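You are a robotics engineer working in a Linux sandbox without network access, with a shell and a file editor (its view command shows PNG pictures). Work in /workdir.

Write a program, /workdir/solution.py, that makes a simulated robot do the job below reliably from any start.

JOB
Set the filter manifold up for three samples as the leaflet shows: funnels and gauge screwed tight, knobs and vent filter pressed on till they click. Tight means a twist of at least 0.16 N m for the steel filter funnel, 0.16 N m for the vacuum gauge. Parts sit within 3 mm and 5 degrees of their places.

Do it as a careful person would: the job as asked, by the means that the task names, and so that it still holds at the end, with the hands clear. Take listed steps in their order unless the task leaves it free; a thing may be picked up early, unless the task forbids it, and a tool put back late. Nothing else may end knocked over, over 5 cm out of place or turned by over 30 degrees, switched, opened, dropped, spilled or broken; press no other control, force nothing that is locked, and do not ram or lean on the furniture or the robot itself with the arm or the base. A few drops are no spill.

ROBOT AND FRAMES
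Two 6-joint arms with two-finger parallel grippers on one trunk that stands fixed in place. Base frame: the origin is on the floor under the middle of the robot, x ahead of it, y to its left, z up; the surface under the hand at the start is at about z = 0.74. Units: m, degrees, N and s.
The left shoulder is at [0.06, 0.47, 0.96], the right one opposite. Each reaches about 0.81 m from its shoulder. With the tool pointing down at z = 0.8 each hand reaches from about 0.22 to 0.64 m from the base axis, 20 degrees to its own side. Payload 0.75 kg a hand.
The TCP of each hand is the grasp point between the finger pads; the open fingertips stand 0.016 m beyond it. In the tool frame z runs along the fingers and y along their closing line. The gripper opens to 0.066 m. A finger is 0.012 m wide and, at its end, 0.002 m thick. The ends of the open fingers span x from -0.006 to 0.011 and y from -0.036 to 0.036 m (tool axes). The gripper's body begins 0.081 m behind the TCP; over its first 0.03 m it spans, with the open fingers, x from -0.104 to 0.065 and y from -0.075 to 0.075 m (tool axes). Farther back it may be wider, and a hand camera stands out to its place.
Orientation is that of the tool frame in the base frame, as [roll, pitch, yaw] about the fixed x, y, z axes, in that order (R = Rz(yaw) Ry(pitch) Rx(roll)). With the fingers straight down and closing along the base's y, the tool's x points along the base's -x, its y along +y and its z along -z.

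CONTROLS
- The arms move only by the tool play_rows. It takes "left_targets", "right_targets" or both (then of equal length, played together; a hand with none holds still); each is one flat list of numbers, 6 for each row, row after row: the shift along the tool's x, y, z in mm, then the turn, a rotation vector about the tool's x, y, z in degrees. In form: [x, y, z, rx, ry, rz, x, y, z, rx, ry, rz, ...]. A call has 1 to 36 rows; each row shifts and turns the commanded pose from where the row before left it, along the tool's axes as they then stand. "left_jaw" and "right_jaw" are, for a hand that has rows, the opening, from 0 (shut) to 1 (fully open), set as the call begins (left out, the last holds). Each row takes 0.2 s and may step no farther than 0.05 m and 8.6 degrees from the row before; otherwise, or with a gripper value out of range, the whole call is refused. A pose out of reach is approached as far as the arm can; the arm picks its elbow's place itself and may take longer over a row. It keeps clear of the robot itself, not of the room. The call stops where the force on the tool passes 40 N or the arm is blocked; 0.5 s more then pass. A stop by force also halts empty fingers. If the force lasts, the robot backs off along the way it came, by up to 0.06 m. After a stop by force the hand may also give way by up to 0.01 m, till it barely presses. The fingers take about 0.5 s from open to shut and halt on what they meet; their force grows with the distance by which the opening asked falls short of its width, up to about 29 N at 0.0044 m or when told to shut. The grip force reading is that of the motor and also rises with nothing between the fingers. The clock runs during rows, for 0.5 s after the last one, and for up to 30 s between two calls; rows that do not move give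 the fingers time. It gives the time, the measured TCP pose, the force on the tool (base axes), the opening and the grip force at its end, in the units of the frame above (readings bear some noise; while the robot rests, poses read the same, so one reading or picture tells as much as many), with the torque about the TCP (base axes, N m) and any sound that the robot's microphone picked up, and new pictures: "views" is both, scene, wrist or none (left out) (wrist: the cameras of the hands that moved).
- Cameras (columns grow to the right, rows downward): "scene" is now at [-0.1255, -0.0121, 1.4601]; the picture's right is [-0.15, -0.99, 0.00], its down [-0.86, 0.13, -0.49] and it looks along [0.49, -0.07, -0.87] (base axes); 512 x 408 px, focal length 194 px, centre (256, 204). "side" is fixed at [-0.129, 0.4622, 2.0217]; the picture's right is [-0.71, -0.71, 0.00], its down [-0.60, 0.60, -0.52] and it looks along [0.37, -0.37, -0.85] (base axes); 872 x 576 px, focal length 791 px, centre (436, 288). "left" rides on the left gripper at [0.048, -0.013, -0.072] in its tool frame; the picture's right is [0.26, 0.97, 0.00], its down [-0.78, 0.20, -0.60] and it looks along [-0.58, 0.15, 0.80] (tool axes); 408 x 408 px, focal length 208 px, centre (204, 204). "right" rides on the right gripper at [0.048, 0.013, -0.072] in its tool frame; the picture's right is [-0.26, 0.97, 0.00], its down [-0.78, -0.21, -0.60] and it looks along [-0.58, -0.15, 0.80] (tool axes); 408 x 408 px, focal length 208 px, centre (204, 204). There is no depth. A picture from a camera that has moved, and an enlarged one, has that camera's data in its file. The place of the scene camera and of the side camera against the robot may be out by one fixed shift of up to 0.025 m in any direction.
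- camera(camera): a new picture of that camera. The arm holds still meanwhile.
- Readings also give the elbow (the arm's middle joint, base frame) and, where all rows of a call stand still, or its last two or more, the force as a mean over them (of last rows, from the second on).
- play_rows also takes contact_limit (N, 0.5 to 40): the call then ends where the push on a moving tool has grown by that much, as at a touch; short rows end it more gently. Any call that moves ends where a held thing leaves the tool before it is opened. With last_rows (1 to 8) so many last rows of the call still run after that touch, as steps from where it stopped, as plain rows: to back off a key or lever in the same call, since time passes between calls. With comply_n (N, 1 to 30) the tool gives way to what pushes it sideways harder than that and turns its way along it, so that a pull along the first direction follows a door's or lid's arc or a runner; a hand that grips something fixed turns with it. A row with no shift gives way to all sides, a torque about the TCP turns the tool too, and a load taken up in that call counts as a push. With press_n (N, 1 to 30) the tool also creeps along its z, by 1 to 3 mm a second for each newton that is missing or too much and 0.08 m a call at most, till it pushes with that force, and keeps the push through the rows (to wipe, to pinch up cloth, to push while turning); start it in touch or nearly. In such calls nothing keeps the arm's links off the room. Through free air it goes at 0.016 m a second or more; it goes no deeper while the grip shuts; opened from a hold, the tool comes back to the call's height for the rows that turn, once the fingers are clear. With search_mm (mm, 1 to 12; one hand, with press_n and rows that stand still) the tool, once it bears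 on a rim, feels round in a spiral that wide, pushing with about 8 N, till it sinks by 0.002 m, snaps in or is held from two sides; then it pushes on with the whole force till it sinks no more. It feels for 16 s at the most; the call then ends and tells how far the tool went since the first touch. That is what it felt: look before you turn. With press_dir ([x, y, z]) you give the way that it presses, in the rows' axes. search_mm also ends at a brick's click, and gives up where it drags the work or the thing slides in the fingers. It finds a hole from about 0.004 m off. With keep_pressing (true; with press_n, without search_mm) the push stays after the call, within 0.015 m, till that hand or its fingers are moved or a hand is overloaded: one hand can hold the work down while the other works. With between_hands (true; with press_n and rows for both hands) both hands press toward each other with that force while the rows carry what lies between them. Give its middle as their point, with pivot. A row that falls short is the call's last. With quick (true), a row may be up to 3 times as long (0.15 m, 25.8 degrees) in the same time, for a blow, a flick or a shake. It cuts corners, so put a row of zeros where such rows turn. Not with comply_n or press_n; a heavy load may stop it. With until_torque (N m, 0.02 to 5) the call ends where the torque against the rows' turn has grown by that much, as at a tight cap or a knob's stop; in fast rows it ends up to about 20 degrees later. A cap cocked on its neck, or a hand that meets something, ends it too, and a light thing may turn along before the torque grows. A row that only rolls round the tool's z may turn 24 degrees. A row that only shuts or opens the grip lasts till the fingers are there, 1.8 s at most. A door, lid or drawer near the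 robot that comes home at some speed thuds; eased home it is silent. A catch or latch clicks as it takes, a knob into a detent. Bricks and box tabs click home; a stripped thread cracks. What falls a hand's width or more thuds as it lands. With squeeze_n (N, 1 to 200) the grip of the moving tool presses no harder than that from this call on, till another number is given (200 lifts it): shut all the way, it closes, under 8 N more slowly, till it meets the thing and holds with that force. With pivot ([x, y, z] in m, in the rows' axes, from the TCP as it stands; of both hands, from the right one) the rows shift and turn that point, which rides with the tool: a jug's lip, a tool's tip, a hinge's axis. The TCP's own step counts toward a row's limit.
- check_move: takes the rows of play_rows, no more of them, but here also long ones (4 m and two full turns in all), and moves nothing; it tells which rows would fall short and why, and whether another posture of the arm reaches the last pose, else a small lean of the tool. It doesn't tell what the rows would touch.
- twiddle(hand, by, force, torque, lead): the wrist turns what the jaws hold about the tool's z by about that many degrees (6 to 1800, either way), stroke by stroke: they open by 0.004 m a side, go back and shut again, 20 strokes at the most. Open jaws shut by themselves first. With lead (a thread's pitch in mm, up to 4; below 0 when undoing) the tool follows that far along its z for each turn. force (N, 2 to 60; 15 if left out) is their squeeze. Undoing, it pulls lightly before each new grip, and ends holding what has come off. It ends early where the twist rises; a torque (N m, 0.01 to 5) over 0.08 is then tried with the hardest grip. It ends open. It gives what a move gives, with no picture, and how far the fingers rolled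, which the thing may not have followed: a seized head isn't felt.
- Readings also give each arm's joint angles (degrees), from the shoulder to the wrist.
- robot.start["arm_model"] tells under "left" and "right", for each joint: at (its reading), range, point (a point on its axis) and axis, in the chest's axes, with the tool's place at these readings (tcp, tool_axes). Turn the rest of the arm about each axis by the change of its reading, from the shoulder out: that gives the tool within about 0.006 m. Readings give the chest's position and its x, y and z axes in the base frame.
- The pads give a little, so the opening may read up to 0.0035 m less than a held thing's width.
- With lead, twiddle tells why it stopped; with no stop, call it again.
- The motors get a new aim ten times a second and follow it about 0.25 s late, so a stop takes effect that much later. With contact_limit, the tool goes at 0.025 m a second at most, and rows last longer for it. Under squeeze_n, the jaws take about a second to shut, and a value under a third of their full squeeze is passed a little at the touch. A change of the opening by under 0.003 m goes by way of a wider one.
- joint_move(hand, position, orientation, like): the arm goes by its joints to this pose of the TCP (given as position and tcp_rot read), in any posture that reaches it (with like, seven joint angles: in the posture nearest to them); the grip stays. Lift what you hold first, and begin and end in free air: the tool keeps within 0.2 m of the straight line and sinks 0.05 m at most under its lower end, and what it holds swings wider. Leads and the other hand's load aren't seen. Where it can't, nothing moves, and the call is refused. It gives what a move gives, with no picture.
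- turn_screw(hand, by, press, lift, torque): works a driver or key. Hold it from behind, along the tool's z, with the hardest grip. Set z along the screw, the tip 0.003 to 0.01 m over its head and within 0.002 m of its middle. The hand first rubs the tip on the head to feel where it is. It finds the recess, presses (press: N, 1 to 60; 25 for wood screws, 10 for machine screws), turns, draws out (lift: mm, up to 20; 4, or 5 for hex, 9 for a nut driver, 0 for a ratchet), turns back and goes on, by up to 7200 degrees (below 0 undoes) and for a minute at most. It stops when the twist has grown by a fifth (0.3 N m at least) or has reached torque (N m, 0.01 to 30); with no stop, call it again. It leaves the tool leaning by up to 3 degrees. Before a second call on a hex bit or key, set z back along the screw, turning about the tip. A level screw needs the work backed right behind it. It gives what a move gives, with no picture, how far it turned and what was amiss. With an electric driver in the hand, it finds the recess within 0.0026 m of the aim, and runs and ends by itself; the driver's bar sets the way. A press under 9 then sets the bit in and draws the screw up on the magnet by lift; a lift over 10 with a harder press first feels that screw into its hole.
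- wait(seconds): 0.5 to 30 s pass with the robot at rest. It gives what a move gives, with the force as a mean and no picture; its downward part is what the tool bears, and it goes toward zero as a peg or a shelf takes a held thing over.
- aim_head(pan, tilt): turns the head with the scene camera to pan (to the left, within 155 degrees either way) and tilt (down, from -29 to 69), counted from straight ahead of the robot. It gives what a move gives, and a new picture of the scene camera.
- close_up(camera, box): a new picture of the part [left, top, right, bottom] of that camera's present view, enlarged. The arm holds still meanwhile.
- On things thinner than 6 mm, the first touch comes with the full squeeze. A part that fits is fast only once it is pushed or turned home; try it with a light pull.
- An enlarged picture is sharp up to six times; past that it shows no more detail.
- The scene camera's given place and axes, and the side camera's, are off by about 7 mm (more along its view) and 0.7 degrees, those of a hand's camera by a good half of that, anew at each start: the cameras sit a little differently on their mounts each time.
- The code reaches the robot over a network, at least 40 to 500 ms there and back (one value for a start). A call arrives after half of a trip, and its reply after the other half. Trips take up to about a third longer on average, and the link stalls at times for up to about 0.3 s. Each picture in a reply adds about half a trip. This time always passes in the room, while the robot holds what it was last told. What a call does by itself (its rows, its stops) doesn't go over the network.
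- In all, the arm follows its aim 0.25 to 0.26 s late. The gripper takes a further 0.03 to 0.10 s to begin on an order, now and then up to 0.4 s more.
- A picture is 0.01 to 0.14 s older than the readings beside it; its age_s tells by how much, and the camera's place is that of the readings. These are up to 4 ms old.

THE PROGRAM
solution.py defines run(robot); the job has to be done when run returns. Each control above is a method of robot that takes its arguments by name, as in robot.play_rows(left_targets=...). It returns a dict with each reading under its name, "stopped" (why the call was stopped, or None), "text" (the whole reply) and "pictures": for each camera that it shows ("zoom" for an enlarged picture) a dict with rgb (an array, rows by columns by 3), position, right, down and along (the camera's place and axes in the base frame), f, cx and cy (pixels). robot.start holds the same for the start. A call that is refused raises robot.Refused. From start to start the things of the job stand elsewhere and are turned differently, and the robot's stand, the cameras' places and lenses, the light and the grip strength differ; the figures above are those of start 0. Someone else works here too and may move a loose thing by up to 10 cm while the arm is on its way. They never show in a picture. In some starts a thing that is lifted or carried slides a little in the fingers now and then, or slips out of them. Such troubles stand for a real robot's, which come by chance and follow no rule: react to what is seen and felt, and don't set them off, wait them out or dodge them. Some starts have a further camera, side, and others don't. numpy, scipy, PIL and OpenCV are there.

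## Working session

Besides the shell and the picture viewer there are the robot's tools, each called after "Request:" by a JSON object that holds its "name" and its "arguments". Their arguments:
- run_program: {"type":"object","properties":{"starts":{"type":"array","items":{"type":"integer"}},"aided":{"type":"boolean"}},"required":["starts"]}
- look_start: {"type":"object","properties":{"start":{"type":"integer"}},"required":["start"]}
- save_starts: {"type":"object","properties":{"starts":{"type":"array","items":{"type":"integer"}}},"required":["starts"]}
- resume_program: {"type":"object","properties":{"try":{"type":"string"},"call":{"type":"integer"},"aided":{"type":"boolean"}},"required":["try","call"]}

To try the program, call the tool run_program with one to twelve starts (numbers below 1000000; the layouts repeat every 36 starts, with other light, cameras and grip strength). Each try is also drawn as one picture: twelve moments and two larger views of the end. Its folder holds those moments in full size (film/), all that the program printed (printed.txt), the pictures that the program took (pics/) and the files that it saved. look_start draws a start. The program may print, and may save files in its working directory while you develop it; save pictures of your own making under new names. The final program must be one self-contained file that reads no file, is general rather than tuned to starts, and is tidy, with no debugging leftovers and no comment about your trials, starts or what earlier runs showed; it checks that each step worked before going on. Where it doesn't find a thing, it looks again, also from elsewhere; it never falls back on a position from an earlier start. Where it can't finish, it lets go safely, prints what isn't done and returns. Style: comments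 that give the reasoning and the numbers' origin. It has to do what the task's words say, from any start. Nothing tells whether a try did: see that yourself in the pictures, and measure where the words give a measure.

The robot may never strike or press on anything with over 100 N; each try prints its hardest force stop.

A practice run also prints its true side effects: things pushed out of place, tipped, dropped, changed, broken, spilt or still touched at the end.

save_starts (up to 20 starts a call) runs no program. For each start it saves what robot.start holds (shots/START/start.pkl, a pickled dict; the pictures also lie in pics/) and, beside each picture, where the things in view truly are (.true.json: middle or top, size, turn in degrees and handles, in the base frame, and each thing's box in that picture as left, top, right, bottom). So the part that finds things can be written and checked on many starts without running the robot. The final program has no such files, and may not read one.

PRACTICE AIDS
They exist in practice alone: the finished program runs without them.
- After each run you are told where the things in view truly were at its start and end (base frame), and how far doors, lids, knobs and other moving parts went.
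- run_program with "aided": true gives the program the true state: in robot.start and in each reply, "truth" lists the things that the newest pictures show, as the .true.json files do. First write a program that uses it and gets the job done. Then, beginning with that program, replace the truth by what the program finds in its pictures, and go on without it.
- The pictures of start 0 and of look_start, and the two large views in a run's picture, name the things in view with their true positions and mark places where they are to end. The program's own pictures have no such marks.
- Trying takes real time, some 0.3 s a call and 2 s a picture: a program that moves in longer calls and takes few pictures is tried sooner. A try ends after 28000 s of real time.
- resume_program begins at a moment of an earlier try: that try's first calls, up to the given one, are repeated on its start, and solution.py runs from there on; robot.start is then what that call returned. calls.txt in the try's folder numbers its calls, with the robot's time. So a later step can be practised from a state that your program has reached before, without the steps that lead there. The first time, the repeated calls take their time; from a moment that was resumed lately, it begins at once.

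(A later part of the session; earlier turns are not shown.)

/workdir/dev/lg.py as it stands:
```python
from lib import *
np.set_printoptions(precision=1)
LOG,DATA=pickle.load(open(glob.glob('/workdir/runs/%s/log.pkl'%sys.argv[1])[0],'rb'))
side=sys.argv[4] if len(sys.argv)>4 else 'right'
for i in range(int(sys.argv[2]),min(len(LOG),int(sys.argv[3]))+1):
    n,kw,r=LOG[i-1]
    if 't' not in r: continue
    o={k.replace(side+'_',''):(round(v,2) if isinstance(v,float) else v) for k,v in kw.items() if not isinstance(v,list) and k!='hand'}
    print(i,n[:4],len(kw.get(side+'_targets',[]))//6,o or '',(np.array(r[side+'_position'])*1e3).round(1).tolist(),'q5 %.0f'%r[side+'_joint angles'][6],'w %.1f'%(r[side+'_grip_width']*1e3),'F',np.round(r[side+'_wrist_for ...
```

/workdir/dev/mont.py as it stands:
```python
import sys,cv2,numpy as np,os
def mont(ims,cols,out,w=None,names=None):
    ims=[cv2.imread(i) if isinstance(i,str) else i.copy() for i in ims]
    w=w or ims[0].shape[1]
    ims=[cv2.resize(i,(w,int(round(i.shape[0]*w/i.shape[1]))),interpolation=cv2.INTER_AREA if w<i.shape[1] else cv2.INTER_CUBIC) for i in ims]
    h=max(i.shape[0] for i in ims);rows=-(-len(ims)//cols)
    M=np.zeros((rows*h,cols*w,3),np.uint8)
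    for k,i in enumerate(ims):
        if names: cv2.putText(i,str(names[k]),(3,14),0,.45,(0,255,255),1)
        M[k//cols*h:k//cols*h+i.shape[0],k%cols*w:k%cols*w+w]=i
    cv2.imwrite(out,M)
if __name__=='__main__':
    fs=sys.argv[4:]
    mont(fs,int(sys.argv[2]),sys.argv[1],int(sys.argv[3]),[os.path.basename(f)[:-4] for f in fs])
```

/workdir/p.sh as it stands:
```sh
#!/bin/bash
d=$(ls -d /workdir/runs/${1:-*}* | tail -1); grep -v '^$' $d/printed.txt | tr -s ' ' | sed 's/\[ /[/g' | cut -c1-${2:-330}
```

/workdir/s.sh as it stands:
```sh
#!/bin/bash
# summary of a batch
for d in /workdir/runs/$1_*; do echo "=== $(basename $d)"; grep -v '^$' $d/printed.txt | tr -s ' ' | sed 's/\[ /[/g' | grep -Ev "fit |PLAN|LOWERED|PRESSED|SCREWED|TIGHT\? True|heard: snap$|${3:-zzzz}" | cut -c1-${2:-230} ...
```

Request:
{"name": "run_program", "arguments": {"starts": [0,1,2,4,6,10,11,13,39,44], "aided": true}}

```text
start 0: the program ran to its end; ended at 1331 s after 607 calls; force stops 0; side effects: none; picture: runs/015_start0/film.png
truly, at the start (base frame, m): steel filter support middle [0.275, 0.211, 0.746], turned -34.0 degrees; green membrane holder middle [0.662, 0.197, 0.745], turned -72.0 degrees; red seal ring middle [0.367, -0.732, 0.745], turned 32.0 degrees; funnel lid middle [0.607, -0.482, 0.753], turned 47.0 degrees; steel filter support middle [0.481, 0.147, 0.746], turned 177.0 degrees; green membrane holder middle [0.4, 0.077, 0.745], turned 55.0 degrees; red seal ring middle [0.495, -0.544, 0.745], turned -91.0 degrees; funnel lid middle [0.405, -0.517, 0.753], turned -106.0 degrees; steel filter support middle [0.307, 0.084, 0.746], turned 161.0 degrees; green membrane holder middle [0.394, 0.323, 0.745], turned -69.0 degrees; red seal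 ring middle [0.311, -0.456, 0.745], turned -10.0 degrees; funnel lid middle [0.59, -0.621, 0.753], turned 6.0 degrees; steel filter funnel middle [0.572, 0.067, 0.786], turned -180.0 degrees; yellow valve knob middle [0.461, -0.697, 0.749], turned 86.0 degrees; steel filter funnel middle [0.57, -0.108, 0.786], turned -124.0 degrees; yellow valve knob middle [0.332, -0.374, 0.749], turned -93.0 degrees
truly, at the end (base frame, m): steel filter support middle [0.435, -0.2, 0.813], turned -34.0 degrees; green membrane holder middle [0.435, -0.295, 0.821], turned -137.0 degrees; red seal ring middle [0.435, -0.106, 0.828], turned 136.0 degrees; funnel lid middle [0.434, -0.104, 0.897], turned 61.0 degrees; steel filter support middle [0.435, -0.295, 0.813], turned -49.0 degrees; green membrane holder middle [0.436, -0.199, 0.821], turned -20.0 degrees; red seal ring middle [0.435, -0.295, 0.828], turned 15.0 degrees; funnel lid middle [0.435, -0.296, 0.897], turned -91.0 degrees; steel filter support middle [0.435, -0.105, 0.813], turned 161.0 degrees; green membrane holder middle [0.435, -0.105, 0.821], turned -98.0 degrees; red seal ring middle [0.435, -0.2, 0.828], turned -11.0 degrees; funnel lid middle [0.435, -0.199, 0.897], turned 21.0 degrees; steel filter funnel middle [0.435, -0.295, 0.844], turned 151.0 degrees; yellow valve knob middle [0.379, -0.105, 0.789], turned -64.0 degrees; steel filter funnel middle [0.435, -0.105, 0.844], turned 177.0 degrees; yellow valve knob middle [0.379, -0.2, 0.789], turned -64.0 degrees

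start 1: the program ran to its end; ended at 1210 s after 527 calls; force stops 0; side effects: none; picture: runs/015_start1/film.png
truly, at the start (base frame, m): steel filter support middle [0.257, -0.172, 0.746], turned -3.0 degrees; green membrane holder middle [0.272, 0.288, 0.745], turned -177.0 degrees; red seal ring middle [0.359, -0.567, 0.745], turned 33.0 degrees; funnel lid middle [0.547, -0.478, 0.753], turned -71.0 degrees; steel filter support middle [0.279, 0.118, 0.746], turned 97.0 degrees; green membrane holder middle [0.272, 0.197, 0.745], turned -86.0 degrees; red seal ring middle [0.232, -0.695, 0.745], turned 12.0 degrees; funnel lid middle [0.586, -0.735, 0.753], turned 93.0 degrees; steel filter support middle [0.597, 0.085, 0.746], turned 17.0 degrees; green membrane holder middle [0.557, -0.013, 0.745], turned 148.0 degrees; red seal ring middle [0.467, -0.608, 0.745], turned 122.0 degrees; funnel lid middle [0.275, -0.522, 0.753], turned 74.0 degrees; steel filter funnel middle [0.367, 0.345, 0.786], turned -22.0 degrees; yellow valve knob middle [0.396, -0.644, 0.749], turned 43.0 degrees; steel filter funnel middle [0.289, -0.06, 0.786], turned 123.0 degrees; yellow valve knob middle [0.407, -0.459, 0.749], turned -122.0 degrees
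truly, at the end (base frame, m): steel filter support middle [0.434, -0.105, 0.813], turned 27.0 degrees; green membrane holder middle [0.435, -0.2, 0.821], turned 93.0 degrees; red seal ring middle [0.435, -0.105, 0.828], turned 107.0 degrees; funnel lid middle [0.435, -0.2, 0.897], turned 4.0 degrees; steel filter support middle [0.435, -0.199, 0.813], turned 22.0 degrees; green membrane holder middle [0.434, -0.105, 0.821], turned 109.0 degrees; red seal ring middle [0.435, -0.295, 0.828], turned 162.0 degrees; funnel lid middle [0.435, -0.295, 0.897], turned -132.0 degrees; steel filter support middle [0.435, -0.295, 0.813], turned 62.0 degrees; green membrane holder middle [0.435, -0.295, 0.821], turned -43.0 degrees; red seal ring middle [0.435, -0.2, 0.828], turned 137.0 degrees; funnel lid middle [0.435, -0.105, 0.897], turned 104.0 degrees; steel filter funnel middle [0.435, -0.295, 0.844], turned -52.0 degrees; yellow valve knob middle [0.379, -0.105, 0.789], turned 57.0 degrees; steel filter funnel middle [0.435, -0.105, 0.844], turned 62.0 degrees; yellow valve knob middle [0.379, -0.295, 0.789], turned 177.0 degrees

start 2: the program ran to its end; ended at 1182 s after 531 calls; force stops 0; side effects: none; picture: runs/015_start2/film.png
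truly, at the start (base frame, m): steel filter support middle [0.274, 0.002, 0.746], turned -164.0 degrees; green membrane holder middle [0.562, -0.186, 0.745], turned 83.0 degrees; red seal ring middle [0.32, -0.532, 0.745], turned -37.0 degrees; funnel lid middle [0.59, -0.581, 0.753], turned 10.0 degrees; steel filter support middle [0.325, -0.125, 0.746], turned 97.0 degrees; green membrane holder middle [0.599, 0.049, 0.745], turned -32.0 degrees; red seal ring middle [0.416, -0.543, 0.745], turned -146.0 degrees; funnel lid middle [0.564, -0.366, 0.753], turned 157.0 degrees; steel filter support middle [0.323, 0.105, 0.746], turned -59.0 degrees; green membrane holder middle [0.378, 0.233, 0.745], turned 52.0 degrees; red seal ring middle [0.338, -0.742, 0.745], turned -161.0 degrees; funnel lid middle [0.34, -0.628, 0.753], turned -164.0 degrees; steel filter funnel middle [0.447, 0.054, 0.786], turned 81.0 degrees; yellow valve knob middle [0.508, -0.779, 0.749], turned 85.0 degrees; steel filter funnel middle [0.593, -0.064, 0.786], turned 141.0 degrees; yellow valve knob middle [0.318, -0.309, 0.749], turned 132.0 degrees
truly, at the end (base frame, m): steel filter support middle [0.435, -0.155, 0.813], turned -149.0 degrees; green membrane holder middle [0.435, -0.155, 0.821], turned 23.0 degrees; red seal ring middle [0.434, -0.25, 0.828], turned 9.0 degrees; funnel lid middle [0.435, -0.25, 0.897], turned 24.0 degrees; steel filter support middle [0.434, -0.25, 0.813], turned -83.0 degrees; green membrane holder middle [0.435, -0.345, 0.821], turned -121.0 degrees; red seal ring middle [0.434, -0.345, 0.828], turned -117.0 degrees; funnel lid middle [0.435, -0.344, 0.897], turned -158.0 degrees; steel filter support middle [0.435, -0.345, 0.813], turned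 -59.0 degrees; green membrane holder middle [0.434, -0.25, 0.821], turned -113.0 degrees; red seal ring middle [0.435, -0.156, 0.828], turned -56.0 degrees; funnel lid middle [0.435, -0.154, 0.897], turned -135.0 degrees; steel filter funnel middle [0.435, -0.155, 0.844], turned 8.0 degrees; yellow valve knob middle [0.379, -0.155, 0.789], turned -64.0 degrees; steel filter funnel middle [0.435, -0.345, 0.844], turned -175.0 degrees; yellow valve knob middle [0.379, -0.345, 0.789], turned 27.0 degrees

start 4: the program ran to its end; ended at 1537 s after 582 calls; force stops 0; side effects: none; picture: runs/015_start4/film.png
truly, at the start (base frame, m): steel filter support middle [0.244, 0.321, 0.746], turned -65.0 degrees; green membrane holder middle [0.32, 0.279, 0.745], turned -94.0 degrees; red seal ring middle [0.24, -0.304, 0.745], turned -42.0 degrees; funnel lid middle [0.342, -0.571, 0.753], turned -114.0 degrees; steel filter support middle [0.328, 0.049, 0.746], turned -101.0 degrees; green membrane holder middle [0.265, -0.049, 0.745], turned 88.0 degrees; red seal ring middle [0.423, -0.586, 0.745], turned -98.0 degrees; funnel lid middle [0.355, -0.679, 0.753], turned -150.0 degrees; steel filter support middle [0.346, 0.197, 0.746], turned 149.0 degrees; green membrane holder middle [0.411, 0.127, 0.745], turned -173.0 degrees; red seal ring middle [0.511, -0.589, 0.745], turned 112.0 degrees; funnel lid middle [0.278, -0.772, 0.753], turned 150.0 degrees; steel filter funnel middle [0.438, 0.313, 0.786], turned -131.0 degrees; yellow valve knob middle [0.279, -0.188, 0.749], turned -143.0 degrees; steel filter funnel middle [0.507, 0.086, 0.786], turned 40.0 degrees; yellow valve knob middle [0.535, -0.499, 0.749], turned 7.0 degrees
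truly, at the end (base frame, m): steel filter support middle [0.386, -0.345, 0.813], turned 9.0 degrees; green membrane holder middle [0.385, -0.25, 0.821], turned 131.0 degrees; red seal ring middle [0.385, -0.345, 0.828], turned -117.0 degrees; funnel lid middle [0.385, -0.155, 0.897], turned -99.0 degrees; steel filter support middle [0.385, -0.155, 0.813], turned -101.0 degrees; green membrane holder middle [0.385, -0.155, 0.821], turned 118.0 degrees; red seal ring middle [0.385, -0.156, 0.828], turned -23.0 degrees; funnel lid middle [0.385, -0.25, 0.897], turned -121.0 degrees; steel filter support middle [0.385, -0.25, 0.813], turned 54.0 degrees; green membrane holder middle [0.386, -0.345, 0.821], turned 126.0 degrees; red seal ring middle [0.385, -0.25, 0.828], turned -133.0 degrees; funnel lid middle [0.384, -0.345, 0.897], turned -151.0 degrees; steel filter funnel middle [0.385, -0.155, 0.844], turned 124.0 degrees; yellow valve knob middle [0.329, -0.155, 0.789], turned -8.0 degrees; steel filter funnel middle [0.385, -0.25, 0.844], turned 10.0 degrees; yellow valve knob middle [0.329, -0.25, 0.789], turned -57.0 degrees

start 6: the program ran to its end; ended at 1309 s after 558 calls; force stops 0; side effects: none; picture: runs/015_start6/film.png
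truly, at the start (base frame, m): steel filter support middle [0.319, 0.126, 0.746], turned 180.0 degrees; green membrane holder middle [0.249, 0.234, 0.745], turned 124.0 degrees; red seal ring middle [0.293, -0.765, 0.745], turned -141.0 degrees; funnel lid middle [0.503, -0.413, 0.753], turned 106.0 degrees; steel filter support middle [0.326, 0.041, 0.746], turned -58.0 degrees; green membrane holder middle [0.518, 0.057, 0.745], turned -93.0 degrees; red seal ring middle [0.546, -0.541, 0.745], turned 175.0 degrees; funnel lid middle [0.348, -0.681, 0.753], turned 58.0 degrees; steel filter support middle [0.243, 0.126, 0.746], turned 108.0 degrees; green membrane holder middle [0.418, 0.1, 0.745], turned -118.0 degrees; red seal ring middle [0.597, -0.668, 0.745], turned -161.0 degrees; funnel lid middle [0.361, -0.546, 0.753], turned -118.0 degrees; steel filter funnel middle [0.554, -0.043, 0.786], turned -85.0 degrees; yellow valve knob middle [0.191, -0.742, 0.749], turned -70.0 degrees; steel filter funnel middle [0.254, -0.149, 0.786], turned -30.0 degrees; yellow valve knob middle [0.216, -0.569, 0.749], turned 59.0 degrees
truly, at the end (base frame, m): steel filter support middle [0.385, -0.25, 0.813], turned 44.0 degrees; green membrane holder middle [0.384, -0.345, 0.821], turned -176.0 degrees; red seal ring middle [0.385, -0.345, 0.828], turned 8.0 degrees; funnel lid middle [0.384, -0.345, 0.897], turned 45.0 degrees; green membrane holder middle [0.385, -0.25, 0.821], turned -168.0 degrees; red seal ring middle [0.385, -0.25, 0.828], turned -170.0 degrees; funnel lid middle [0.384, -0.25, 0.897], turned 87.0 degrees; steel filter support middle [0.384, -0.345, 0.813], turned -177.0 degrees; green membrane holder middle [0.386, -0.155, 0.821],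 turned 179.0 degrees; red seal ring middle [0.385, -0.155, 0.828], turned -86.0 degrees; funnel lid middle [0.385, -0.154, 0.897], turned -104.0 degrees; steel filter funnel middle [0.385, -0.345, 0.844], turned -48.0 degrees; yellow valve knob middle [0.329, -0.155, 0.789], turned 169.0 degrees; steel filter funnel middle [0.385, -0.155, 0.844], turned -91.0 degrees; yellow valve knob middle [0.329, -0.345, 0.789], turned -122.0 degrees; steel filter funnel middle [0.385, -0.25, 0.844], turned 123.0 degrees

start 10: the program ran to its end; ended at 1282 s after 534 calls; force stops 0; side effects: none; picture: runs/015_start10/film.png
truly, at the start (base frame, m): steel filter support middle [0.284, 0.002, 0.746], turned 26.0 degrees; green membrane holder middle [0.285, -0.076, 0.745], turned 174.0 degrees; red seal ring middle [0.567, -0.32, 0.745], turned 115.0 degrees; funnel lid middle [0.558, -0.431, 0.753], turned 147.0 degrees; steel filter support middle [0.35, 0.212, 0.746], turned -11.0 degrees; green membrane holder middle [0.465, 0.022, 0.745], turned 109.0 degrees; red seal ring middle [0.29, -0.467, 0.745], turned -17.0 degrees; funnel lid middle [0.327, -0.823, 0.753], turned 94.0 degrees; steel filter support middle [0.33, 0.328, 0.746], turned -62.0 degrees; green membrane holder middle [0.614, 0.009, 0.745], turned -80.0 degrees; red seal ring middle [0.599, -0.623, 0.745], turned 122.0 degrees; funnel lid middle [0.504, -0.693, 0.753], turned -133.0 degrees; steel filter funnel middle [0.465, 0.099, 0.786], turned -90.0 degrees; yellow valve knob middle [0.514, -0.516, 0.749], turned -97.0 degrees; steel filter funnel middle [0.595, -0.112, 0.786], turned 8.0 degrees; yellow valve knob middle [0.25, -0.678, 0.749], turned -133.0 degrees
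truly, at the end (base frame, m): steel filter support middle [0.435, -0.154, 0.813], turned -19.0 degrees; green membrane holder middle [0.436, -0.154, 0.821], turned -170.0 degrees; red seal ring middle [0.435, -0.345, 0.828], turned 115.0 degrees; funnel lid middle [0.435, -0.344, 0.897], turned 58.0 degrees; steel filter support middle [0.435, -0.345, 0.813], turned 35.0 degrees; green membrane holder middle [0.435, -0.25, 0.821], turned 65.0 degrees; red seal ring middle [0.435, -0.25, 0.828], turned -16.0 degrees; funnel lid middle [0.435, -0.155, 0.897], turned 154.0 degrees; steel filter support middle [0.435, -0.25, 0.813], turned -122.0 degrees; green membrane holder middle [0.435, -0.345, 0.821], turned 11.0 degrees; red seal ring middle [0.436, -0.155, 0.828], turned -164.0 degrees; funnel lid middle [0.435, -0.25, 0.897], turned -103.0 degrees; steel filter funnel middle [0.435, -0.155, 0.844], turned -165.0 degrees; yellow valve knob middle [0.379, -0.345, 0.789], turned -126.0 degrees; steel filter funnel middle [0.435, -0.345, 0.844], turned 39.0 degrees; yellow valve knob middle [0.379, -0.155, 0.789], turned -87.0 degrees

start 11: the program ran to its end; ended at 1230 s after 538 calls; force stops 0; side effects: none; picture: runs/015_start11/film.png
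truly, at the start (base frame, m): steel filter support middle [0.349, -0.074, 0.746], turned -22.0 degrees; green membrane holder middle [0.502, 0.129, 0.745], turned 17.0 degrees; red seal ring middle [0.544, -0.549, 0.745], turned -133.0 degrees; funnel lid middle [0.61, -0.378, 0.753], turned 117.0 degrees; steel filter support middle [0.362, 0.061, 0.746], turned -133.0 degrees; green membrane holder middle [0.661, 0.182, 0.745], turned -161.0 degrees; red seal ring middle [0.323, -0.451, 0.745], turned -52.0 degrees; funnel lid middle [0.402, -0.802, 0.753], turned -33.0 degrees; steel filter support middle [0.369, 0.181, 0.746], turned 30.0 degrees; green membrane holder middle [0.62, -0.06, 0.745], turned 118.0 degrees; red seal ring middle [0.337, -0.521, 0.745], turned -5.0 degrees; funnel lid middle [0.426, -0.609, 0.753], turned -113.0 degrees; steel filter funnel middle [0.458, 0.015, 0.786], turned -122.0 degrees; yellow valve knob middle [0.477, -0.758, 0.749], turned -38.0 degrees; steel filter funnel middle [0.588, 0.038, 0.786], turned -151.0 degrees; yellow valve knob middle [0.522, -0.683, 0.749], turned 176.0 degrees
truly, at the end (base frame, m): steel filter support middle [0.485, -0.155, 0.813], turned -111.0 degrees; red seal ring middle [0.485, -0.155, 0.828], turned -57.0 degrees; funnel lid middle [0.485, -0.345, 0.897], turned 28.0 degrees; steel filter support middle [0.485, -0.25, 0.813], turned -162.0 degrees; green membrane holder middle [0.485, -0.155, 0.821], turned 124.0 degrees; red seal ring middle [0.485, -0.345, 0.828], turned 39.0 degrees; funnel lid middle [0.485, -0.155, 0.897], turned 11.0 degrees; steel filter support middle [0.485, -0.345, 0.813], turned -74.0 degrees; green membrane holder middle [0.485, -0.345, 0.821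], turned 164.0 degrees; red seal ring middle [0.485, -0.251, 0.828], turned 56.0 degrees; funnel lid middle [0.485, -0.25, 0.897], turned -99.0 degrees; steel filter funnel middle [0.485, -0.155, 0.844], turned 179.0 degrees; yellow valve knob middle [0.429, -0.345, 0.789], turned -38.0 degrees; steel filter funnel middle [0.485, -0.345, 0.844], turned -150.0 degrees; yellow valve knob middle [0.429, -0.25, 0.789], turned -153.0 degrees; steel filter funnel middle [0.485, -0.25, 0.844], turned -27.0 degrees

start 13: the program ran to its end; ended at 1436 s after 558 calls; force stops 0; side effects: none; picture: runs/015_start13/film.png
truly, at the start (base frame, m): steel filter support middle [0.491, 0.1, 0.746], turned 5.0 degrees; green membrane holder middle [0.23, -0.194, 0.745], turned 14.0 degrees; red seal ring middle [0.443, -0.691, 0.745], turned 3.0 degrees; funnel lid middle [0.327, -0.718, 0.753], turned -10.0 degrees; steel filter support middle [0.255, 0.063, 0.746], turned -71.0 degrees; green membrane holder middle [0.384, 0.184, 0.745], turned -100.0 degrees; red seal ring middle [0.397, -0.819, 0.745], turned 80.0 degrees; funnel lid middle [0.398, -0.594, 0.753], turned 143.0 degrees; steel filter support middle [0.415, 0.285, 0.746], turned -133.0 degrees; green membrane holder middle [0.267, 0.171, 0.745], turned -35.0 degrees; red seal ring middle [0.503, -0.377, 0.745], turned 24.0 degrees; funnel lid middle [0.501, -0.798, 0.753], turned -70.0 degrees; steel filter funnel middle [0.578, 0.015, 0.786], turned -103.0 degrees; yellow valve knob middle [0.234, -0.477, 0.749], turned 115.0 degrees; steel filter funnel middle [0.582, 0.132, 0.786], turned 60.0 degrees; yellow valve knob middle [0.511, -0.643, 0.749], turned 108.0 degrees
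truly, at the end (base frame, m): steel filter support middle [0.386, -0.345, 0.813], turned -85.0 degrees; green membrane holder middle [0.385, -0.154, 0.821], turned -105.0 degrees; red seal ring middle [0.386, -0.154, 0.828], turned 94.0 degrees; funnel lid middle [0.385, -0.155, 0.897], turned 35.0 degrees; steel filter support middle [0.385, -0.154, 0.813], turned -176.0 degrees; green membrane holder middle [0.386, -0.25, 0.821], turned 110.0 degrees; red seal ring middle [0.385, -0.251, 0.828], turned 126.0 degrees; funnel lid middle [0.384, -0.25, 0.897], turned 159.0 degrees; steel filter support middle [0.385, -0.249, 0.813], turned 62.0 degrees; green membrane holder middle [0.385, -0.345, 0.821], turned -154.0 degrees; red seal ring middle [0.386, -0.345, 0.828], turned 144.0 degrees; funnel lid middle [0.385, -0.345, 0.897], turned -25.0 degrees; steel filter funnel middle [0.385, -0.345, 0.844], turned -72.0 degrees; yellow valve knob middle [0.329, -0.345, 0.789], turned -79.0 degrees; steel filter funnel middle [0.385, -0.25, 0.844], turned 20.0 degrees; yellow valve knob middle [0.329, -0.155, 0.789], turned -56.0 degrees

start 39: the program ran to its end; ended at 1342 s after 559 calls; force stops 0; side effects: none; picture: runs/015_start39/film.png
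truly, at the start (base frame, m): steel filter support middle [0.286, -0.119, 0.746], turned -68.0 degrees; green membrane holder middle [0.515, 0.178, 0.745], turned -1.0 degrees; red seal ring middle [0.291, -0.419, 0.745], turned 135.0 degrees; funnel lid middle [0.367, -0.594, 0.753], turned -17.0 degrees; steel filter support middle [0.35, 0.246, 0.746], turned 77.0 degrees; green membrane holder middle [0.312, 0.075, 0.745], turned -122.0 degrees; red seal ring middle [0.563, -0.593, 0.745], turned -139.0 degrees; funnel lid middle [0.562, -0.414, 0.753], turned 170.0 degrees; steel filter support middle [0.395, 0.056, 0.746], turned 20.0 degrees; green membrane holder middle [0.337, 0.333, 0.745], turned 71.0 degrees; red seal ring middle [0.281, -0.505, 0.745], turned 9.0 degrees; funnel lid middle [0.69, -0.496, 0.753], turned 65.0 degrees; steel filter funnel middle [0.567, -0.142, 0.786], turned -47.0 degrees; yellow valve knob middle [0.5, -0.499, 0.749], turned -128.0 degrees; steel filter funnel middle [0.567, 0.054, 0.786], turned -129.0 degrees; yellow valve knob middle [0.403, -0.758, 0.749], turned 103.0 degrees
truly, at the end (base frame, m): steel filter support middle [0.435, -0.104, 0.813], turned -53.0 degrees; green membrane holder middle [0.435, -0.295, 0.821], turned -17.0 degrees; red seal ring middle [0.435, -0.2, 0.828], turned 90.0 degrees; funnel lid middle [0.435, -0.2, 0.897], turned 13.0 degrees; steel filter support middle [0.435, -0.2, 0.813], turned 62.0 degrees; green membrane holder middle [0.436, -0.104, 0.821], turned -121.0 degrees; red seal ring middle [0.436, -0.104, 0.828], turned -64.0 degrees; funnel lid middle [0.435, -0.105, 0.897], turned 170.0 degrees; steel filter support middle [0.435, -0.295, 0.813], turned 20.0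 degrees; green membrane holder middle [0.436, -0.2, 0.821], turned -64.0 degrees; red seal ring middle [0.435, -0.294, 0.828], turned 114.0 degrees; funnel lid middle [0.434, -0.295, 0.897], turned 66.0 degrees; steel filter funnel middle [0.435, -0.105, 0.844], turned -137.0 degrees; yellow valve knob middle [0.379, -0.295, 0.789], turned 119.0 degrees; steel filter funnel middle [0.435, -0.295, 0.844], turned 126.0 degrees; yellow valve knob middle [0.379, -0.105, 0.789], turned -31.0 degrees

start 44: the program ran to its end; ended at 1257 s after 553 calls; force stops 0; side effects: none; picture: runs/015_start44/film.png
truly, at the start (base frame, m): steel filter support middle [0.484, 0.137, 0.746], turned -145.0 degrees; green membrane holder middle [0.396, 0.272, 0.745], turned 102.0 degrees; red seal ring middle [0.294, -0.432, 0.745], turned -43.0 degrees; funnel lid middle [0.499, -0.808, 0.753], turned -32.0 degrees; steel filter support middle [0.288, -0.019, 0.746], turned 7.0 degrees; green membrane holder middle [0.558, 0.063, 0.745], turned 14.0 degrees; red seal ring middle [0.506, -0.58, 0.745], turned -66.0 degrees; funnel lid middle [0.359, -0.637, 0.753], turned -77.0 degrees; steel filter support middle [0.526, 0.219, 0.746], turned 52.0 degrees; green membrane holder middle [0.255, 0.095, 0.745], turned 113.0 degrees; red seal ring middle [0.299, -0.78, 0.745], turned 152.0 degrees; funnel lid middle [0.686, -0.609, 0.753], turned 130.0 degrees; steel filter funnel middle [0.345, 0.119, 0.786], turned 177.0 degrees; yellow valve knob middle [0.279, -0.535, 0.749], turned -40.0 degrees; steel filter funnel middle [0.615, -0.067, 0.786], turned 17.0 degrees; yellow valve knob middle [0.408, -0.744, 0.749], turned -121.0 degrees
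truly, at the end (base frame, m): steel filter support middle [0.435, -0.25, 0.813], turned 35.0 degrees; red seal ring middle [0.436, -0.345, 0.828], turned 76.0 degrees; funnel lid middle [0.434, -0.25, 0.897], turned -2.0 degrees; steel filter support middle [0.435, -0.154, 0.813], turned -84.0 degrees; green membrane holder middle [0.435, -0.345, 0.821], turned 43.0 degrees; red seal ring middle [0.435, -0.155, 0.828], turned 8.0 degrees; funnel lid middle [0.435, -0.155, 0.897], turned -47.0 degrees; steel filter support middle [0.436, -0.345, 0.813], turned -113.0 degrees; green membrane holder middle [0.436, -0.25, 0.821], turned 113.0 degrees; red seal ring middle [0.436, -0.251, 0.828], turned -164.0 degrees; funnel lid middle [0.434, -0.345, 0.897], turned -111.0 degrees; steel filter funnel middle [0.435, -0.155, 0.844], turned 109.0 degrees; yellow valve knob middle [0.379, -0.25, 0.789], turned -42.0 degrees; steel filter funnel middle [0.435, -0.345, 0.844], turned 76.0 degrees; yellow valve knob middle [0.379, -0.155, 0.789], turned 87.0 degrees; steel filter funnel middle [0.435, -0.25, 0.844], turned -119.0 degrees
```

```bash
cd /workdir; ./s.sh 015 200 "check|STOP" 14
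```

```text
=== 015_start0
found 20 []
#35 t=91 TROUBLE the valve knob is not where it was
#36 t=91 left [306.1 524. 996.5] w 66.0 g 0 F [2.5, -0.2, 0.3] tw -0.05
#37 t=91 right [273.3 -545.5 793.1] w 40.3 g 0 F [-0.4, 0.3, 1.2] tw 0.02
#312 t=699 TROUBLE the right hand was stopped: stopped in row 12 (right hand): the held thing left the tool; the commanded pose is now the measured one
#313 t=699 left [308.3 523.8 1000.5] w 60.0 g 0 F [2.4, 0.2, -0.2] tw -0.04
#314 t=699 right [350.4 -94. 862.1] w 0.0 g 23 F [-2.9, -1.4, 0.4] tw 0.06
FILLED 20
real 1468 cpu 115 robot 1330.5 calls 607
=== 015_start1
found 20 []
FILLED 20
real 1394 cpu 95 robot 1209.5 calls 527
=== 015_start10
found 20 []
#35 t=92 TROUBLE the valve knob is not where it was
#36 t=92 left [300.1 489.1 999. ] w 66.0 g 0 F [2.6, 0.8, 0.4] tw -0.04
#37 t=92 right [504.3 -529.1 794.2] w 40.0 g 0 F [0.2, 0.4, 0.8] tw -0.04
FILLED 20
real 1459 cpu 105 robot 1281.4 calls 534
=== 015_start11
found 20 []
#110 t=276 TROUBLE the vent filter is not where it was
#111 t=276 left [322.7 505. 996.9] w 65.9 g 0 F [2.6, 0.6, 0.7] tw -0.01
#112 t=276 right [634.7 -216.5 806.7] w 47.5 g 0 F [0.8, 0.1, 1.6] tw -0.02
FILLED 20
real 1421 cpu 101 robot 1230.3 calls 538
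=== 015_start13
found 20 []
#73 t=196 TROUBLE the vacuum gauge is not where it was
#74 t=196 left [319.9 520.3 995.6] w 66.1 g 0 F [1.4, -0.9, -0.3] tw -0.06
#75 t=196 right [280.2 -84.6 805.7] w 60.0 g 0 F [0.7, 1.0, 1.3] tw 0.01
FILLED 20
real 1574 cpu 112 robot 1435.4 calls 558
=== 015_start2
found 20 []
#216 t=481 TROUBLE the membrane holder is not where it was
#217 t=481 left [316.7 531.4 996.3] w 59.8 g 0 F [1.9, 0.1, 0.2] tw 0.03
#218 t=481 right [311.2 -70. 786.4] w 60.2 g 0 F [0.3, 0.2, 0.9] tw 0.02
FILLED 20
real 1337 cpu 102 robot 1181.4 calls 531
=== 015_start39
found 20 []
#36 t=104 TROUBLE the valve knob is not where it was
#37 t=104 left [333.9 515.6 999.3] w 66.0 g 0 F [2.1, -0.5, 0.0] tw -0.01
#38 t=104 right [521.6 -484.8 792.4] w 40.0 g 0 F [0.0, 0.3, 1.6] tw 0.03
FILLED 20
real 1438 cpu 105 robot 1341.7 calls 559
=== 015_start4
#9 missing ['knob']
#14 missing ['knob']
#16 missing ['knob']
found 20 []
#172 t=482 TROUBLE the left hand was stopped: stopped in row 16 (left hand): the held thing left the tool; the commanded pose is now the measured one
#173 t=482 left [288.3 16. 778.7] w 0.0 g 26 F [-0.3, -1.1, -0.1] tw 0.02
#176 t=485 right [222.9 -658.1 995.3] w 60.2 g 0 F [2.3, -1.6, 0.0] tw 0.04
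#335 t=875 TROUBLE the right hand was stopped: stopped in row 12 (right hand): the held thing left the tool; the commanded pose is now the measured one
#336 t=875 left [305. 487.5 995.2] w 60.2 g 0 F [2.6, -0.8, -1.0] tw 0.04
#337 t=875 right [488.9 -596.8 971.5] w 0.0 g 25 F [-1.7, -0.5, 0.1] tw 0.01
FILLED 20
real 1660 cpu 118 robot 1536.0 calls 582
=== 015_start44
found 20 []
FILLED 20
real 1438 cpu 98 robot 1257.1 calls 553
=== 015_start6
found 20 []
 #71 t=168 play_rows: None heard: pop
#407 t=955 TROUBLE the funnel is not where it was
#408 t=955 left [439.4 245.3 868.2] w 65.9 g 0 F [0.0, 0.3, 1.5] tw 0.03
#409 t=955 right [226.8 -637.8 1000.8] w 65.9 g 0 F [2.8, -1.1, 1.5] tw -0.06
FILLED 20
real 1419 cpu 107 robot 1309.2 calls 558
```

View /workdir/runs/015_start4/film.png

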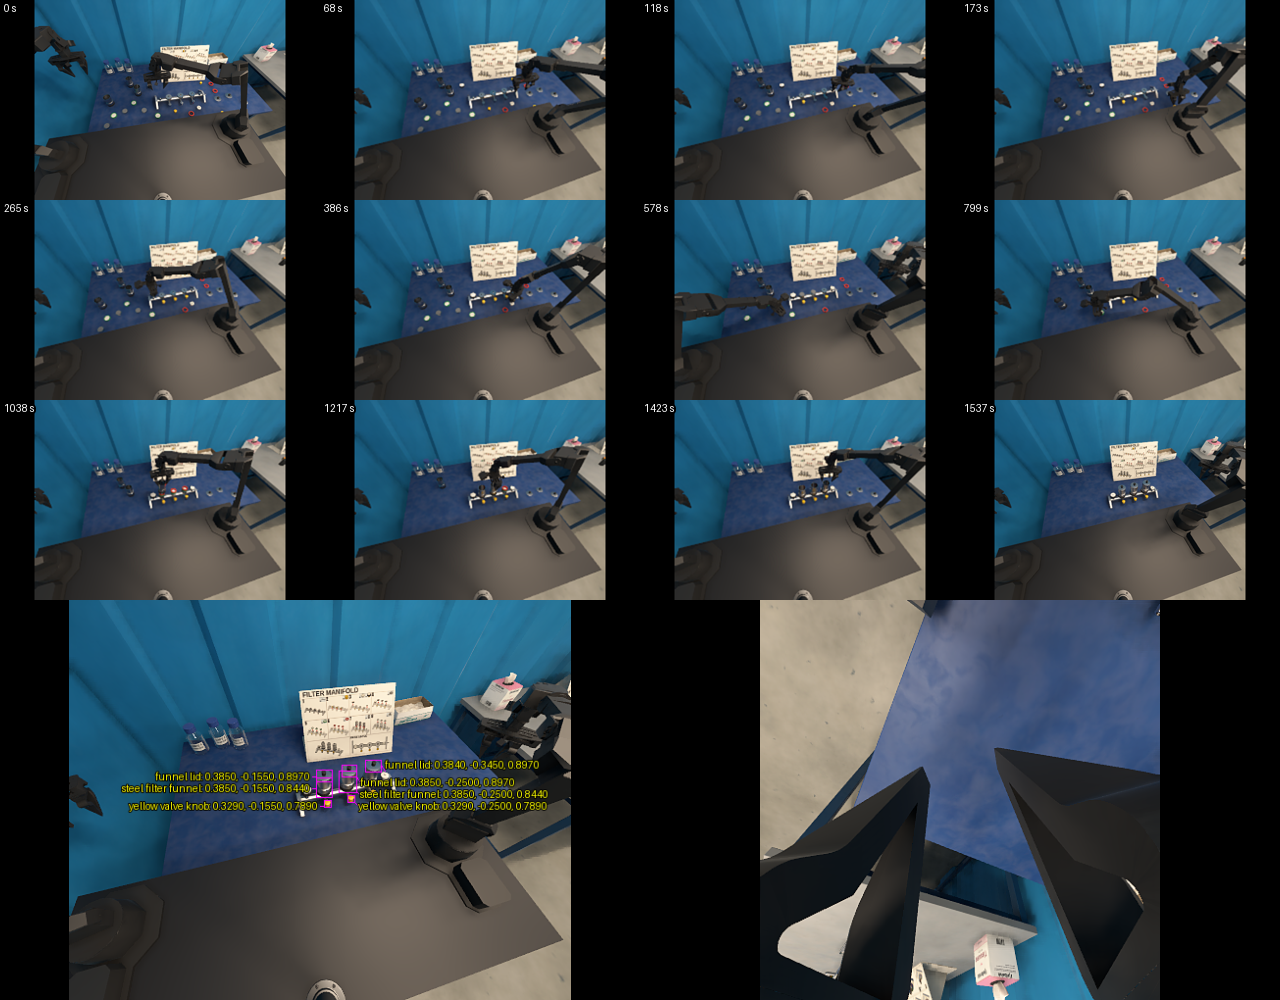

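```bash
cd /workdir && ./p.sh 015_start6 200 | awk '/#6[0-9] |#7[0-9] /' | head -30; python dev/lg.py 015_start6 66 80 2>&1 | cut -c1-200; echo; ./p.sh 015_start0 200 | awk '/#30[5-9] |#31[0-9] |#32[0-9]/' | head -20;  ./p.sh 015_start4 200 | awk '/#16[4-9] |#1[78][0-9] |#32[7-9] |#3[34][0-9] /' | grep -v "fit " | head -30
```

```text
 #64 fit look knob sh 0.75 n 44 sur 0.9 [0.7 -0.2 -0.5 0.1 1. 0. ]
 #64 fit sight_manifold sh 0.69 n 365 sur 0.9 [-0. 0.1 -1. -0.1 0.1 -0. ]
 #66 fit look knob sh 0.77 n 46 sur 0.4 [-0.1 -0. 0.4 -0.1 -0.7 -0. ]
 #66 fit sight_manifold sh 0.73 n 338 sur 1.0 [0.1 -0.6 -0.1 -0. 0.1 -0.1]
 #68 t=164 play_rows: None heard: snap
#68 t=164 LOWERED knob off [0.8 -0. -1.4] lean 0.3 w 22.2 g 33 F [1.6, 1.5, 3.3] tw 0.05
#70 t=166 PRESSED snap off [0.9 0.1 -1.4] lean 0.3 w 22.2 g 33 F [2.0, 0.5, -3.9] tw 0.03
 #71 t=168 play_rows: None heard: pop
 #73 fit sight_manifold sh 0.67 n 359 sur 0.9 [-0.1 0.6 -0.4 0. 0. 0.1]
 #73 fit inspect knob sh 0.93 n 69 sur 0.4 [-0. -0.3 -0.4 0. 0.3 0. ]
#73 t=170 PLAN gauge cost 6.4 R0 yaw 0->90 [239.1 -337.1] 
 #75 fit sight_part gauge sh 0.77 n 119 sur 0.7 [-0.3 -2. 0.5 -0. 0. -0. ]
 #77 fit sight_part gauge sh 0.78 n 160 sur 0.4 [0. -0.1 0.2 -0.1 -0.1 -0. ]
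67 play 5  [329.1, -348.1, 811.2] q5 41 w 22.2 F [-2, -1, 0] Mz 0.05  
68 play 6  [330.6, -347.6, 798.6] q5 43 w 22.2 F [2, 2, 3] Mz 0.05  snap
69 play 5 {'press_n': 9} [330.7, -347.5, 798.6] q5 44 w 22.2 F [3, 1, 1] Mz 0.02  
70 join 0  [330.7, -347.5, 798.6] q5 44 w 22.2 F [2, 0, -4] Mz 0.04  
71 play 3 {'squeeze_n': 200, 'jaw': 0.61} [331.1, -347.4, 798.7] q5 44 w 40.2 F [-1, 0, 0] Mz 0.01  pop
72 play 8  [330.7, -347.5, 827.9] q5 40 w 40.2 F [0, 0, -1] Mz -0.07  
74 play 12 {'jaw': 0.91} [256.0, -356.5, 808.1] q5 30 w 60.2 F [1, -1, 1] Mz 0.02  
76 play 9  [255.1, -357.9, 767.8] q5 30 w 60.2 F [0, 0, 0] Mz 0.04  
78 play 5  [255.1, -356.7, 763.4] q5 30 w 60.2 F [-1, -1, 0] Mz 0.05  
79 play 3 {'squeeze_n': 200, 'jaw': 0.0} [255.8, -356.2, 763.3] q5 30 w 42.2 F [-1, -2, 0] Mz -0.02  
80 play 25  [389.0, -95.5, 849.4] q5 -41 w 42.2 F [-3, -3, -1] Mz -0.02  

 #305 fit sight_part holder sh 0.81 n 155 sur 1.3 [-3.8 -4.8 -0.4 -0. -0.1 0. ]
 #307 fit sight_part holder sh 0.82 n 194 sur 0.5 [0.4 0.1 -0.2 0. -0.1 0. ]
 #312 t=699 play_rows: STOP stopped in row 12 (right hand): the held thing left the tool; the commanded pose is now the measured one
#312 t=699 TROUBLE the right hand was stopped: stopped in row 12 (right hand): the held thing left the tool; the commanded pose is now the measured one
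#313 t=699 left [308.3 523.8 1000.5] w 60.0 g 0 F [2.4, 0.2, -0.2] tw -0.04
#314 t=699 right [350.4 -94. 862.1] w 0.0 g 23 F [-2.9, -1.4, 0.4] tw 0.06
#324 t=708 PLAN holder cost 3.9 R0 yaw 0->45 [262.9 8.9] 
 #327 fit sight_part holder sh 0.78 n 149 sur 0.5 [-1.7 -1.7 -0.2 0. -0. 0. ]
 #329 fit sight_part holder sh 0.80 n 185 sur 0.7 [0.6 -0.1 -0.3 0.1 -0.1 0. ]
#167 t=372 PLAN support cost 3.5 R0 yaw 120->30 [326.2 4.3] 
#181 t=408 LOWERED support off [0.1 0. 0.2] lean 0.5 w 43.2 g 33 F [0.9, -0.1, 4.1] tw -0.01
#184 t=412 PLAN support cost 7.1 L0 yaw 15->-75 [540. 232.] via [326.1 4.2]
#331 t=727 LOWERED ring off [0.7 -0.3 0.4] lean 0.1 w 41.5 g 33 F [-3.1, -2.7, 0.0] tw 0.02
#334 t=730 PLAN ring cost 3.2 R0 yaw -30->60 [300.4 -418.2] 
#348 t=757 LOWERED ring off [0.6 0. 0.5] lean 0.2 w 41.5 g 33 F [0.9, -0.1, 3.5] tw -0.01
```

```bash
cd /workdir && for s in 0 1 2 4 6 10 11 13 39 44; do echo "== $s"; grep -E "check|SCREWED" runs/015_start$s/printed.txt | tr -s ' ' | sed 's/ check//; s/True/T/; s/False/F/; s/#[0-9]* t=[0-9]* SCREWED/ S/; s/F \[.*\] tw/tw/' | tr '\n' ';' | sed 's/\(tw [0-9.-]*\);/\1\n/g'; done
```

```text
== 0
 -5 0.42 F; S off [0.2 0.6 1.1] lean 0.2 w 43.0 g 17 tw 0.42
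 -26 0.56 F; S off [4. 5.8 0.5] lean 1.2 w 55.4 g 18 tw 0.56
 -5 0.15 F; -20 0.26 F; -39 0.48 F; S off [ 0.9 22.4 1.6] lean 2.8 w 46.0 g 15 tw 0.48
 4 0.31 F; -27 0.38 F; S off [ 0.8 -0.8 -1.6] lean 0.1 w 55.9 g 18 tw 0.38
== 1
 -1 0.46 F; S off [ 2.2 -0.7 0.3] lean 0.4 w 43.0 g 16 tw 0.46
 -6 0.55 F; S off [0.6 0.6 0.6] lean 0.4 w 55.2 g 18 tw 0.55
 -6 0.37 F; S off [ 0. -1.2 -0.4] lean 0.3 w 55.9 g 18 tw 0.37
 -20 0.43 F; S off [ 1.5 -1.8 -1.1] lean 0.5 w 55.7 g 16 tw 0.43
== 2
 -5 0.31 F; -18 0.45 F; S off [0.2 0.7 0.4] lean 0.2 w 42.8 g 17 tw 0.45
 -6 0.54 F; S off [0.9 0.3 0.4] lean 0.2 w 54.7 g 16 tw 0.54
 -6 0.47 F; S off [-0.9 0.4 -0.9] lean 0.3 w 55.4 g 17 tw 0.47
 2 0.29 F; -18 0.54 F; S off [-1.9 1.3 -1.2] lean 0.2 w 55.8 g 20 tw 0.54
== 4
 -4 0.52 F; S off [ 1. -1.2 0.9] lean 0.3 w 42.9 g 16 tw 0.52
 -5 0.35 F; S off [ 1.1 0.6 -1.1] lean 0.4 w 55.9 g 17 tw 0.35
 -6 0.35 F; S off [-0.2 0.2 -1.5] lean 0.3 w 55.9 g 17 tw 0.35
 4 0.34 F; S off [ 1.5 -0.8 -1.7] lean 0.4 w 54.5 g 15 tw 0.34
== 6
 -5 0.68 F; S off [ 0.8 -0.3 0.7] lean 0.4 w 42.9 g 17 tw 0.68
 -5 0.61 F; S off [0.9 0.5 0. ] lean 0.2 w 55.0 g 19 tw 0.61
 -7 0.36 F; S off [ 0.3 0.5 -1.5] lean 0.1 w 54.4 g 16 tw 0.36
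 5 0.34 F; S off [ 2.1 -0.8 -0.9] lean 0.4 w 55.8 g 17 tw 0.34
== 10
 -4 0.57 F; S off [ 2. -0.8 0.3] lean 0.3 w 42.8 g 16 tw 0.57
 -5 0.48 F; S off [ 0.7 2. -0.8] lean 0.4 w 55.5 g 18 tw 0.48
 -6 0.36 F; S off [-1.3 1.2 -1.2] lean 0.1 w 55.4 g 15 tw 0.36
 4 0.3 F; -15 0.5 F; S off [-8.6 3.9 -1.9] lean 1.3 w 53.4 g 14 tw 0.50
== 11
 -5 0.6 F; S off [0.2 0.6 1.1] lean 0.1 w 42.8 g 17 tw 0.60
 -4 0.54 F; S off [1.4 1.1 0.5] lean 0.4 w 55.4 g 19 tw 0.54
 -7 0.36 F; S off [-0.1 -1.3 -1. ] lean 0.5 w 54.4 g 15 tw 0.36
 3 0.3 F; -18 0.49 F; S off [-2.5 1. -2. ] lean 0.4 w 55.8 g 18 tw 0.49
== 13
 -5 0.51 F; S off [-0.3 0.3 0.9] lean 0.1 w 42.9 g 16 tw 0.51
 -5 0.59 F; S off [ 1.2 2.2 -1.1] lean 0.7 w 55.7 g 19 tw 0.59
 -7 0.36 F; S off [-0.8 -0. -1.9] lean 0.2 w 54.5 g 18 tw 0.36
 -5 0.41 F; S off [ 2.3 -1.1 -1.5] lean 0.6 w 55.7 g 19 tw 0.41
== 39
 2 0.34 F; S off [ 2.3 -0.9 0.5] lean 0.2 w 42.4 g 16 tw 0.34
 -6 0.42 F; S off [ 1.4 0.9 -0.7] lean 0.5 w 54.4 g 16 tw 0.42
 -4 0.55 F; S off [-0.7 -1.2 -0.3] lean 0.2 w 55.2 g 20 tw 0.55
 -6 0.7 F; S off [ 2. -0.9 -0.1] lean 0.3 w 55.2 g 20 tw 0.70
== 44
 -6 0.41 F; S off [ 0.9 -0.6 0.5] lean 0.4 w 42.9 g 17 tw 0.41
 -6 0.33 F; S off [ 1.2 0.9 -0.7] lean 0.5 w 54.5 g 16 tw 0.33
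 -6 0.3 F; -37 0.36 F; S off [-0.3 8.9 -1.3] lean 0.9 w 53.9 g 17 tw 0.36
 -6 0.51 F; S off [-0.1 -0.8 -1.9] lean 0.3 w 55.1 g 18 tw 0.51
```

```bash
cd /workdir && sed -i 's|d=$(ls -d /workdir/runs/${1:-\*}\* \| tail -1)|d=$(ls -d /workdir/runs/${1:-*}* \| head -1)|' p.sh && cat dev/lib.py | head -20; cat > dev/t20.py <<'E'
from lib import *
np.set_printoptions(precision=2)
for d in sorted(glob.glob('/workdir/runs/%s_*'%sys.argv[1])):
    LOG,DATA=pickle.load(open(d+'/log.pkl','rb'))
    ins=[x[1] for x in DATA if x[0]=='fit' and x[2]=='inspect' and x[3]=='funnel']
    looks=[x[1] for x in DATA if x[0]=='fit' and x[2]=='look' and x[3]=='funnel']
    for n in ins:
        m=max(k for k in looks if k<n)
        side=LOG[n-1][1]['camera']
        p=[r for _,_,r in LOG[:m] if side+'_position' in r][-1][side+'_position']
        def tr(k):
            c=[t for t in LOG[k-1][2].get('truth') or [] if 'filter funnel' in t['name'] and np.linalg.norm(np.array(t['centre'][:2])-p[:2])<.04]
            return c[0] if c else None
        a,b=tr(m),tr(n)
        tw=[(len(kw[side+'_targets'])//6,r[side+'_ft_torque'][2],'S' if r['stopped'] else '') for nme,kw,r in LOG[m:n] if nme=='play_rows' and side+'_jaw' not in kw][-5:-1]
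        print(d[-7:],side[0],a and b and ((a['yaw']-b['yaw']+180)%360-180,b['centre'],b['foot_top_z']),' '.join('%d:%.2f%s'%t for t in tw))
print(b or a)
E
cd dev && python t20.py 015
```

```text
import os
os.environ['OMP_NUM_THREADS']=os.environ['OPENBLAS_NUM_THREADS']='1'
import glob,pickle,sys,os,time,json
for _f in sorted(glob.glob('/workdir/src/[0-8]*.py')): exec(compile(open(_f).read(),_f,'exec'))
sys.path.insert(0,'/workdir/dev')
from mont import mont
np.set_printoptions(precision=4,suppress=True,linewidth=200)
def draw(view,items,sc=2,im=None):
    """items: (things,T,screens)"""
    if im is None: im=cv2.resize(view.rgb[:,:,::-1],None,fx=sc,fy=sc,interpolation=cv2.INTER_CUBIC)
    for things,T,screens in items:
        p,w=outline(view,things,T,screens)
        if not len(p): continue
        at,n=view.trace(T,p,w);m=view.edge_offsets(at,n,2)
        for a,k in zip(at,m):
            cv2.circle(im,tuple(np.rint(((a+.5)*sc-.5)*16).astype(int)),10,(0,255,0) if abs(k)<.8 else (255,0,255),-1,cv2.LINE_8,4)
    return im
I=np.eye(4)

def tcp(r,side): return pose(r[side+'_position'],Rotation.from_euler('xyz',r[side+'_tcp_rot'],degrees=True).as_matrix())
_start0 r (0.0, [0.435, -0.105, 0.844], [0.798, 0.89]) 15:0.09 4:0.24 4:-0.31S 1:0.57
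_start0 r None 4:-0.25S 1:0.26 4:-0.04S 1:0.49
_start0 r (-1.0, [0.435, -0.295, 0.844], [0.798, 0.89]) 4:0.27 1:0.31 4:0.39 1:0.38
_start1 r (1.0, [0.435, -0.105, 0.844], [0.798, 0.89]) 23:0.05 15:0.13 4:0.44 1:0.55
_start1 r None 23:0.10 9:0.11 4:0.36 1:0.37
_start1 r (0.0, [0.435, -0.295, 0.844], [0.798, 0.89]) 23:0.03 4:0.19 4:-0.17S 1:0.43
start10 r (0.0, [0.435, -0.155, 0.844], [0.798, 0.89]) 23:0.07 15:0.15 4:0.08S 1:0.48
start10 r None 23:0.11 9:0.12 4:-0.20S 1:0.36
start10 r (0.0, [0.435, -0.345, 0.844], [0.798, 0.89]) 4:0.28 1:0.30 4:-0.36S 1:0.50
start11 r (0.0, [0.485, -0.155, 0.844], [0.798, 0.89]) 23:0.05 17:0.11 4:-0.15S 1:0.54
start11 r None 23:0.08 6:0.08 4:0.29 1:0.36
start11 r (0.0, [0.485, -0.345, 0.844], [0.798, 0.89]) 4:0.23 1:0.30 4:-0.26S 1:0.49
start13 r None 23:0.04 15:0.13 4:-0.16S 1:0.59
start13 r (-4.0, [0.385, -0.25, 0.844], [0.798, 0.89]) 23:0.06 9:0.05 4:0.29 1:0.36
start13 r (0.0, [0.385, -0.345, 0.844], [0.798, 0.89]) 21:-0.04 23:0.03 4:0.30 1:0.41
_start2 r (0.0, [0.435, -0.155, 0.844], [0.798, 0.89]) 23:0.07 15:0.04 4:-0.05S 1:0.54
_start2 r None 23:0.08 6:0.11 4:0.15S 1:0.47
_start2 r (-1.0, [0.435, -0.345, 0.844], [0.798, 0.89]) 4:0.22 1:0.29 4:-0.23S 1:0.54
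start39 r (0.0, [0.435, -0.105, 0.844], [0.798, 0.89]) 24:0.03 17:0.11 4:0.38 1:0.48
start39 r None 23:0.12 9:0.13 4:0.41 1:0.55
start39 r (0.0, [0.435, -0.295, 0.844], [0.798, 0.89]) 21:0.00 23:0.10 4:0.35 1:0.70
_start4 r (0.0, [0.385, -0.155, 0.844], [0.798, 0.89]) 23:0.06 15:0.09 4:0.35 1:0.35
_start4 r (-1.0, [0.385, -0.25, 0.844], [0.798, 0.89]) 23:0.05 9:0.14 4:0.46 1:0.35
_start4 r None 21:-0.03 23:0.09 4:0.25 1:0.34
start44 r (-7.0, [0.435, -0.155, 0.844], [0.798, 0.89]) 23:0.09 15:0.04 4:0.23 1:0.33
start44 r None 4:0.34 1:0.30 4:0.24 1:0.36
start44 r (0.0, [0.435, -0.345, 0.844], [0.798, 0.89]) 21:-0.01 23:0.08 4:0.37 1:0.51
_start6 r (0.0, [0.385, -0.155, 0.844], [0.798, 0.89]) 23:0.05 15:0.13 4:-0.14S 1:0.61
_start6 r (-4.0, [0.385, -0.25, 0.844], [0.798, 0.89]) 23:0.11 9:0.07 4:0.31 1:0.36
_start6 r (-7.0, [0.385, -0.345, 0.844], [0.798, 0.89]) 21:-0.04 23:0.06 4:0.25 1:0.34
{'name': 'steel filter funnel', 'centre': [0.385, -0.345, 0.844], 'size': [0.058, 0.057, 0.092], 'yaw': -48.0, 'tilt': 0, 'foot_top_z': [0.798, 0.89]}
```

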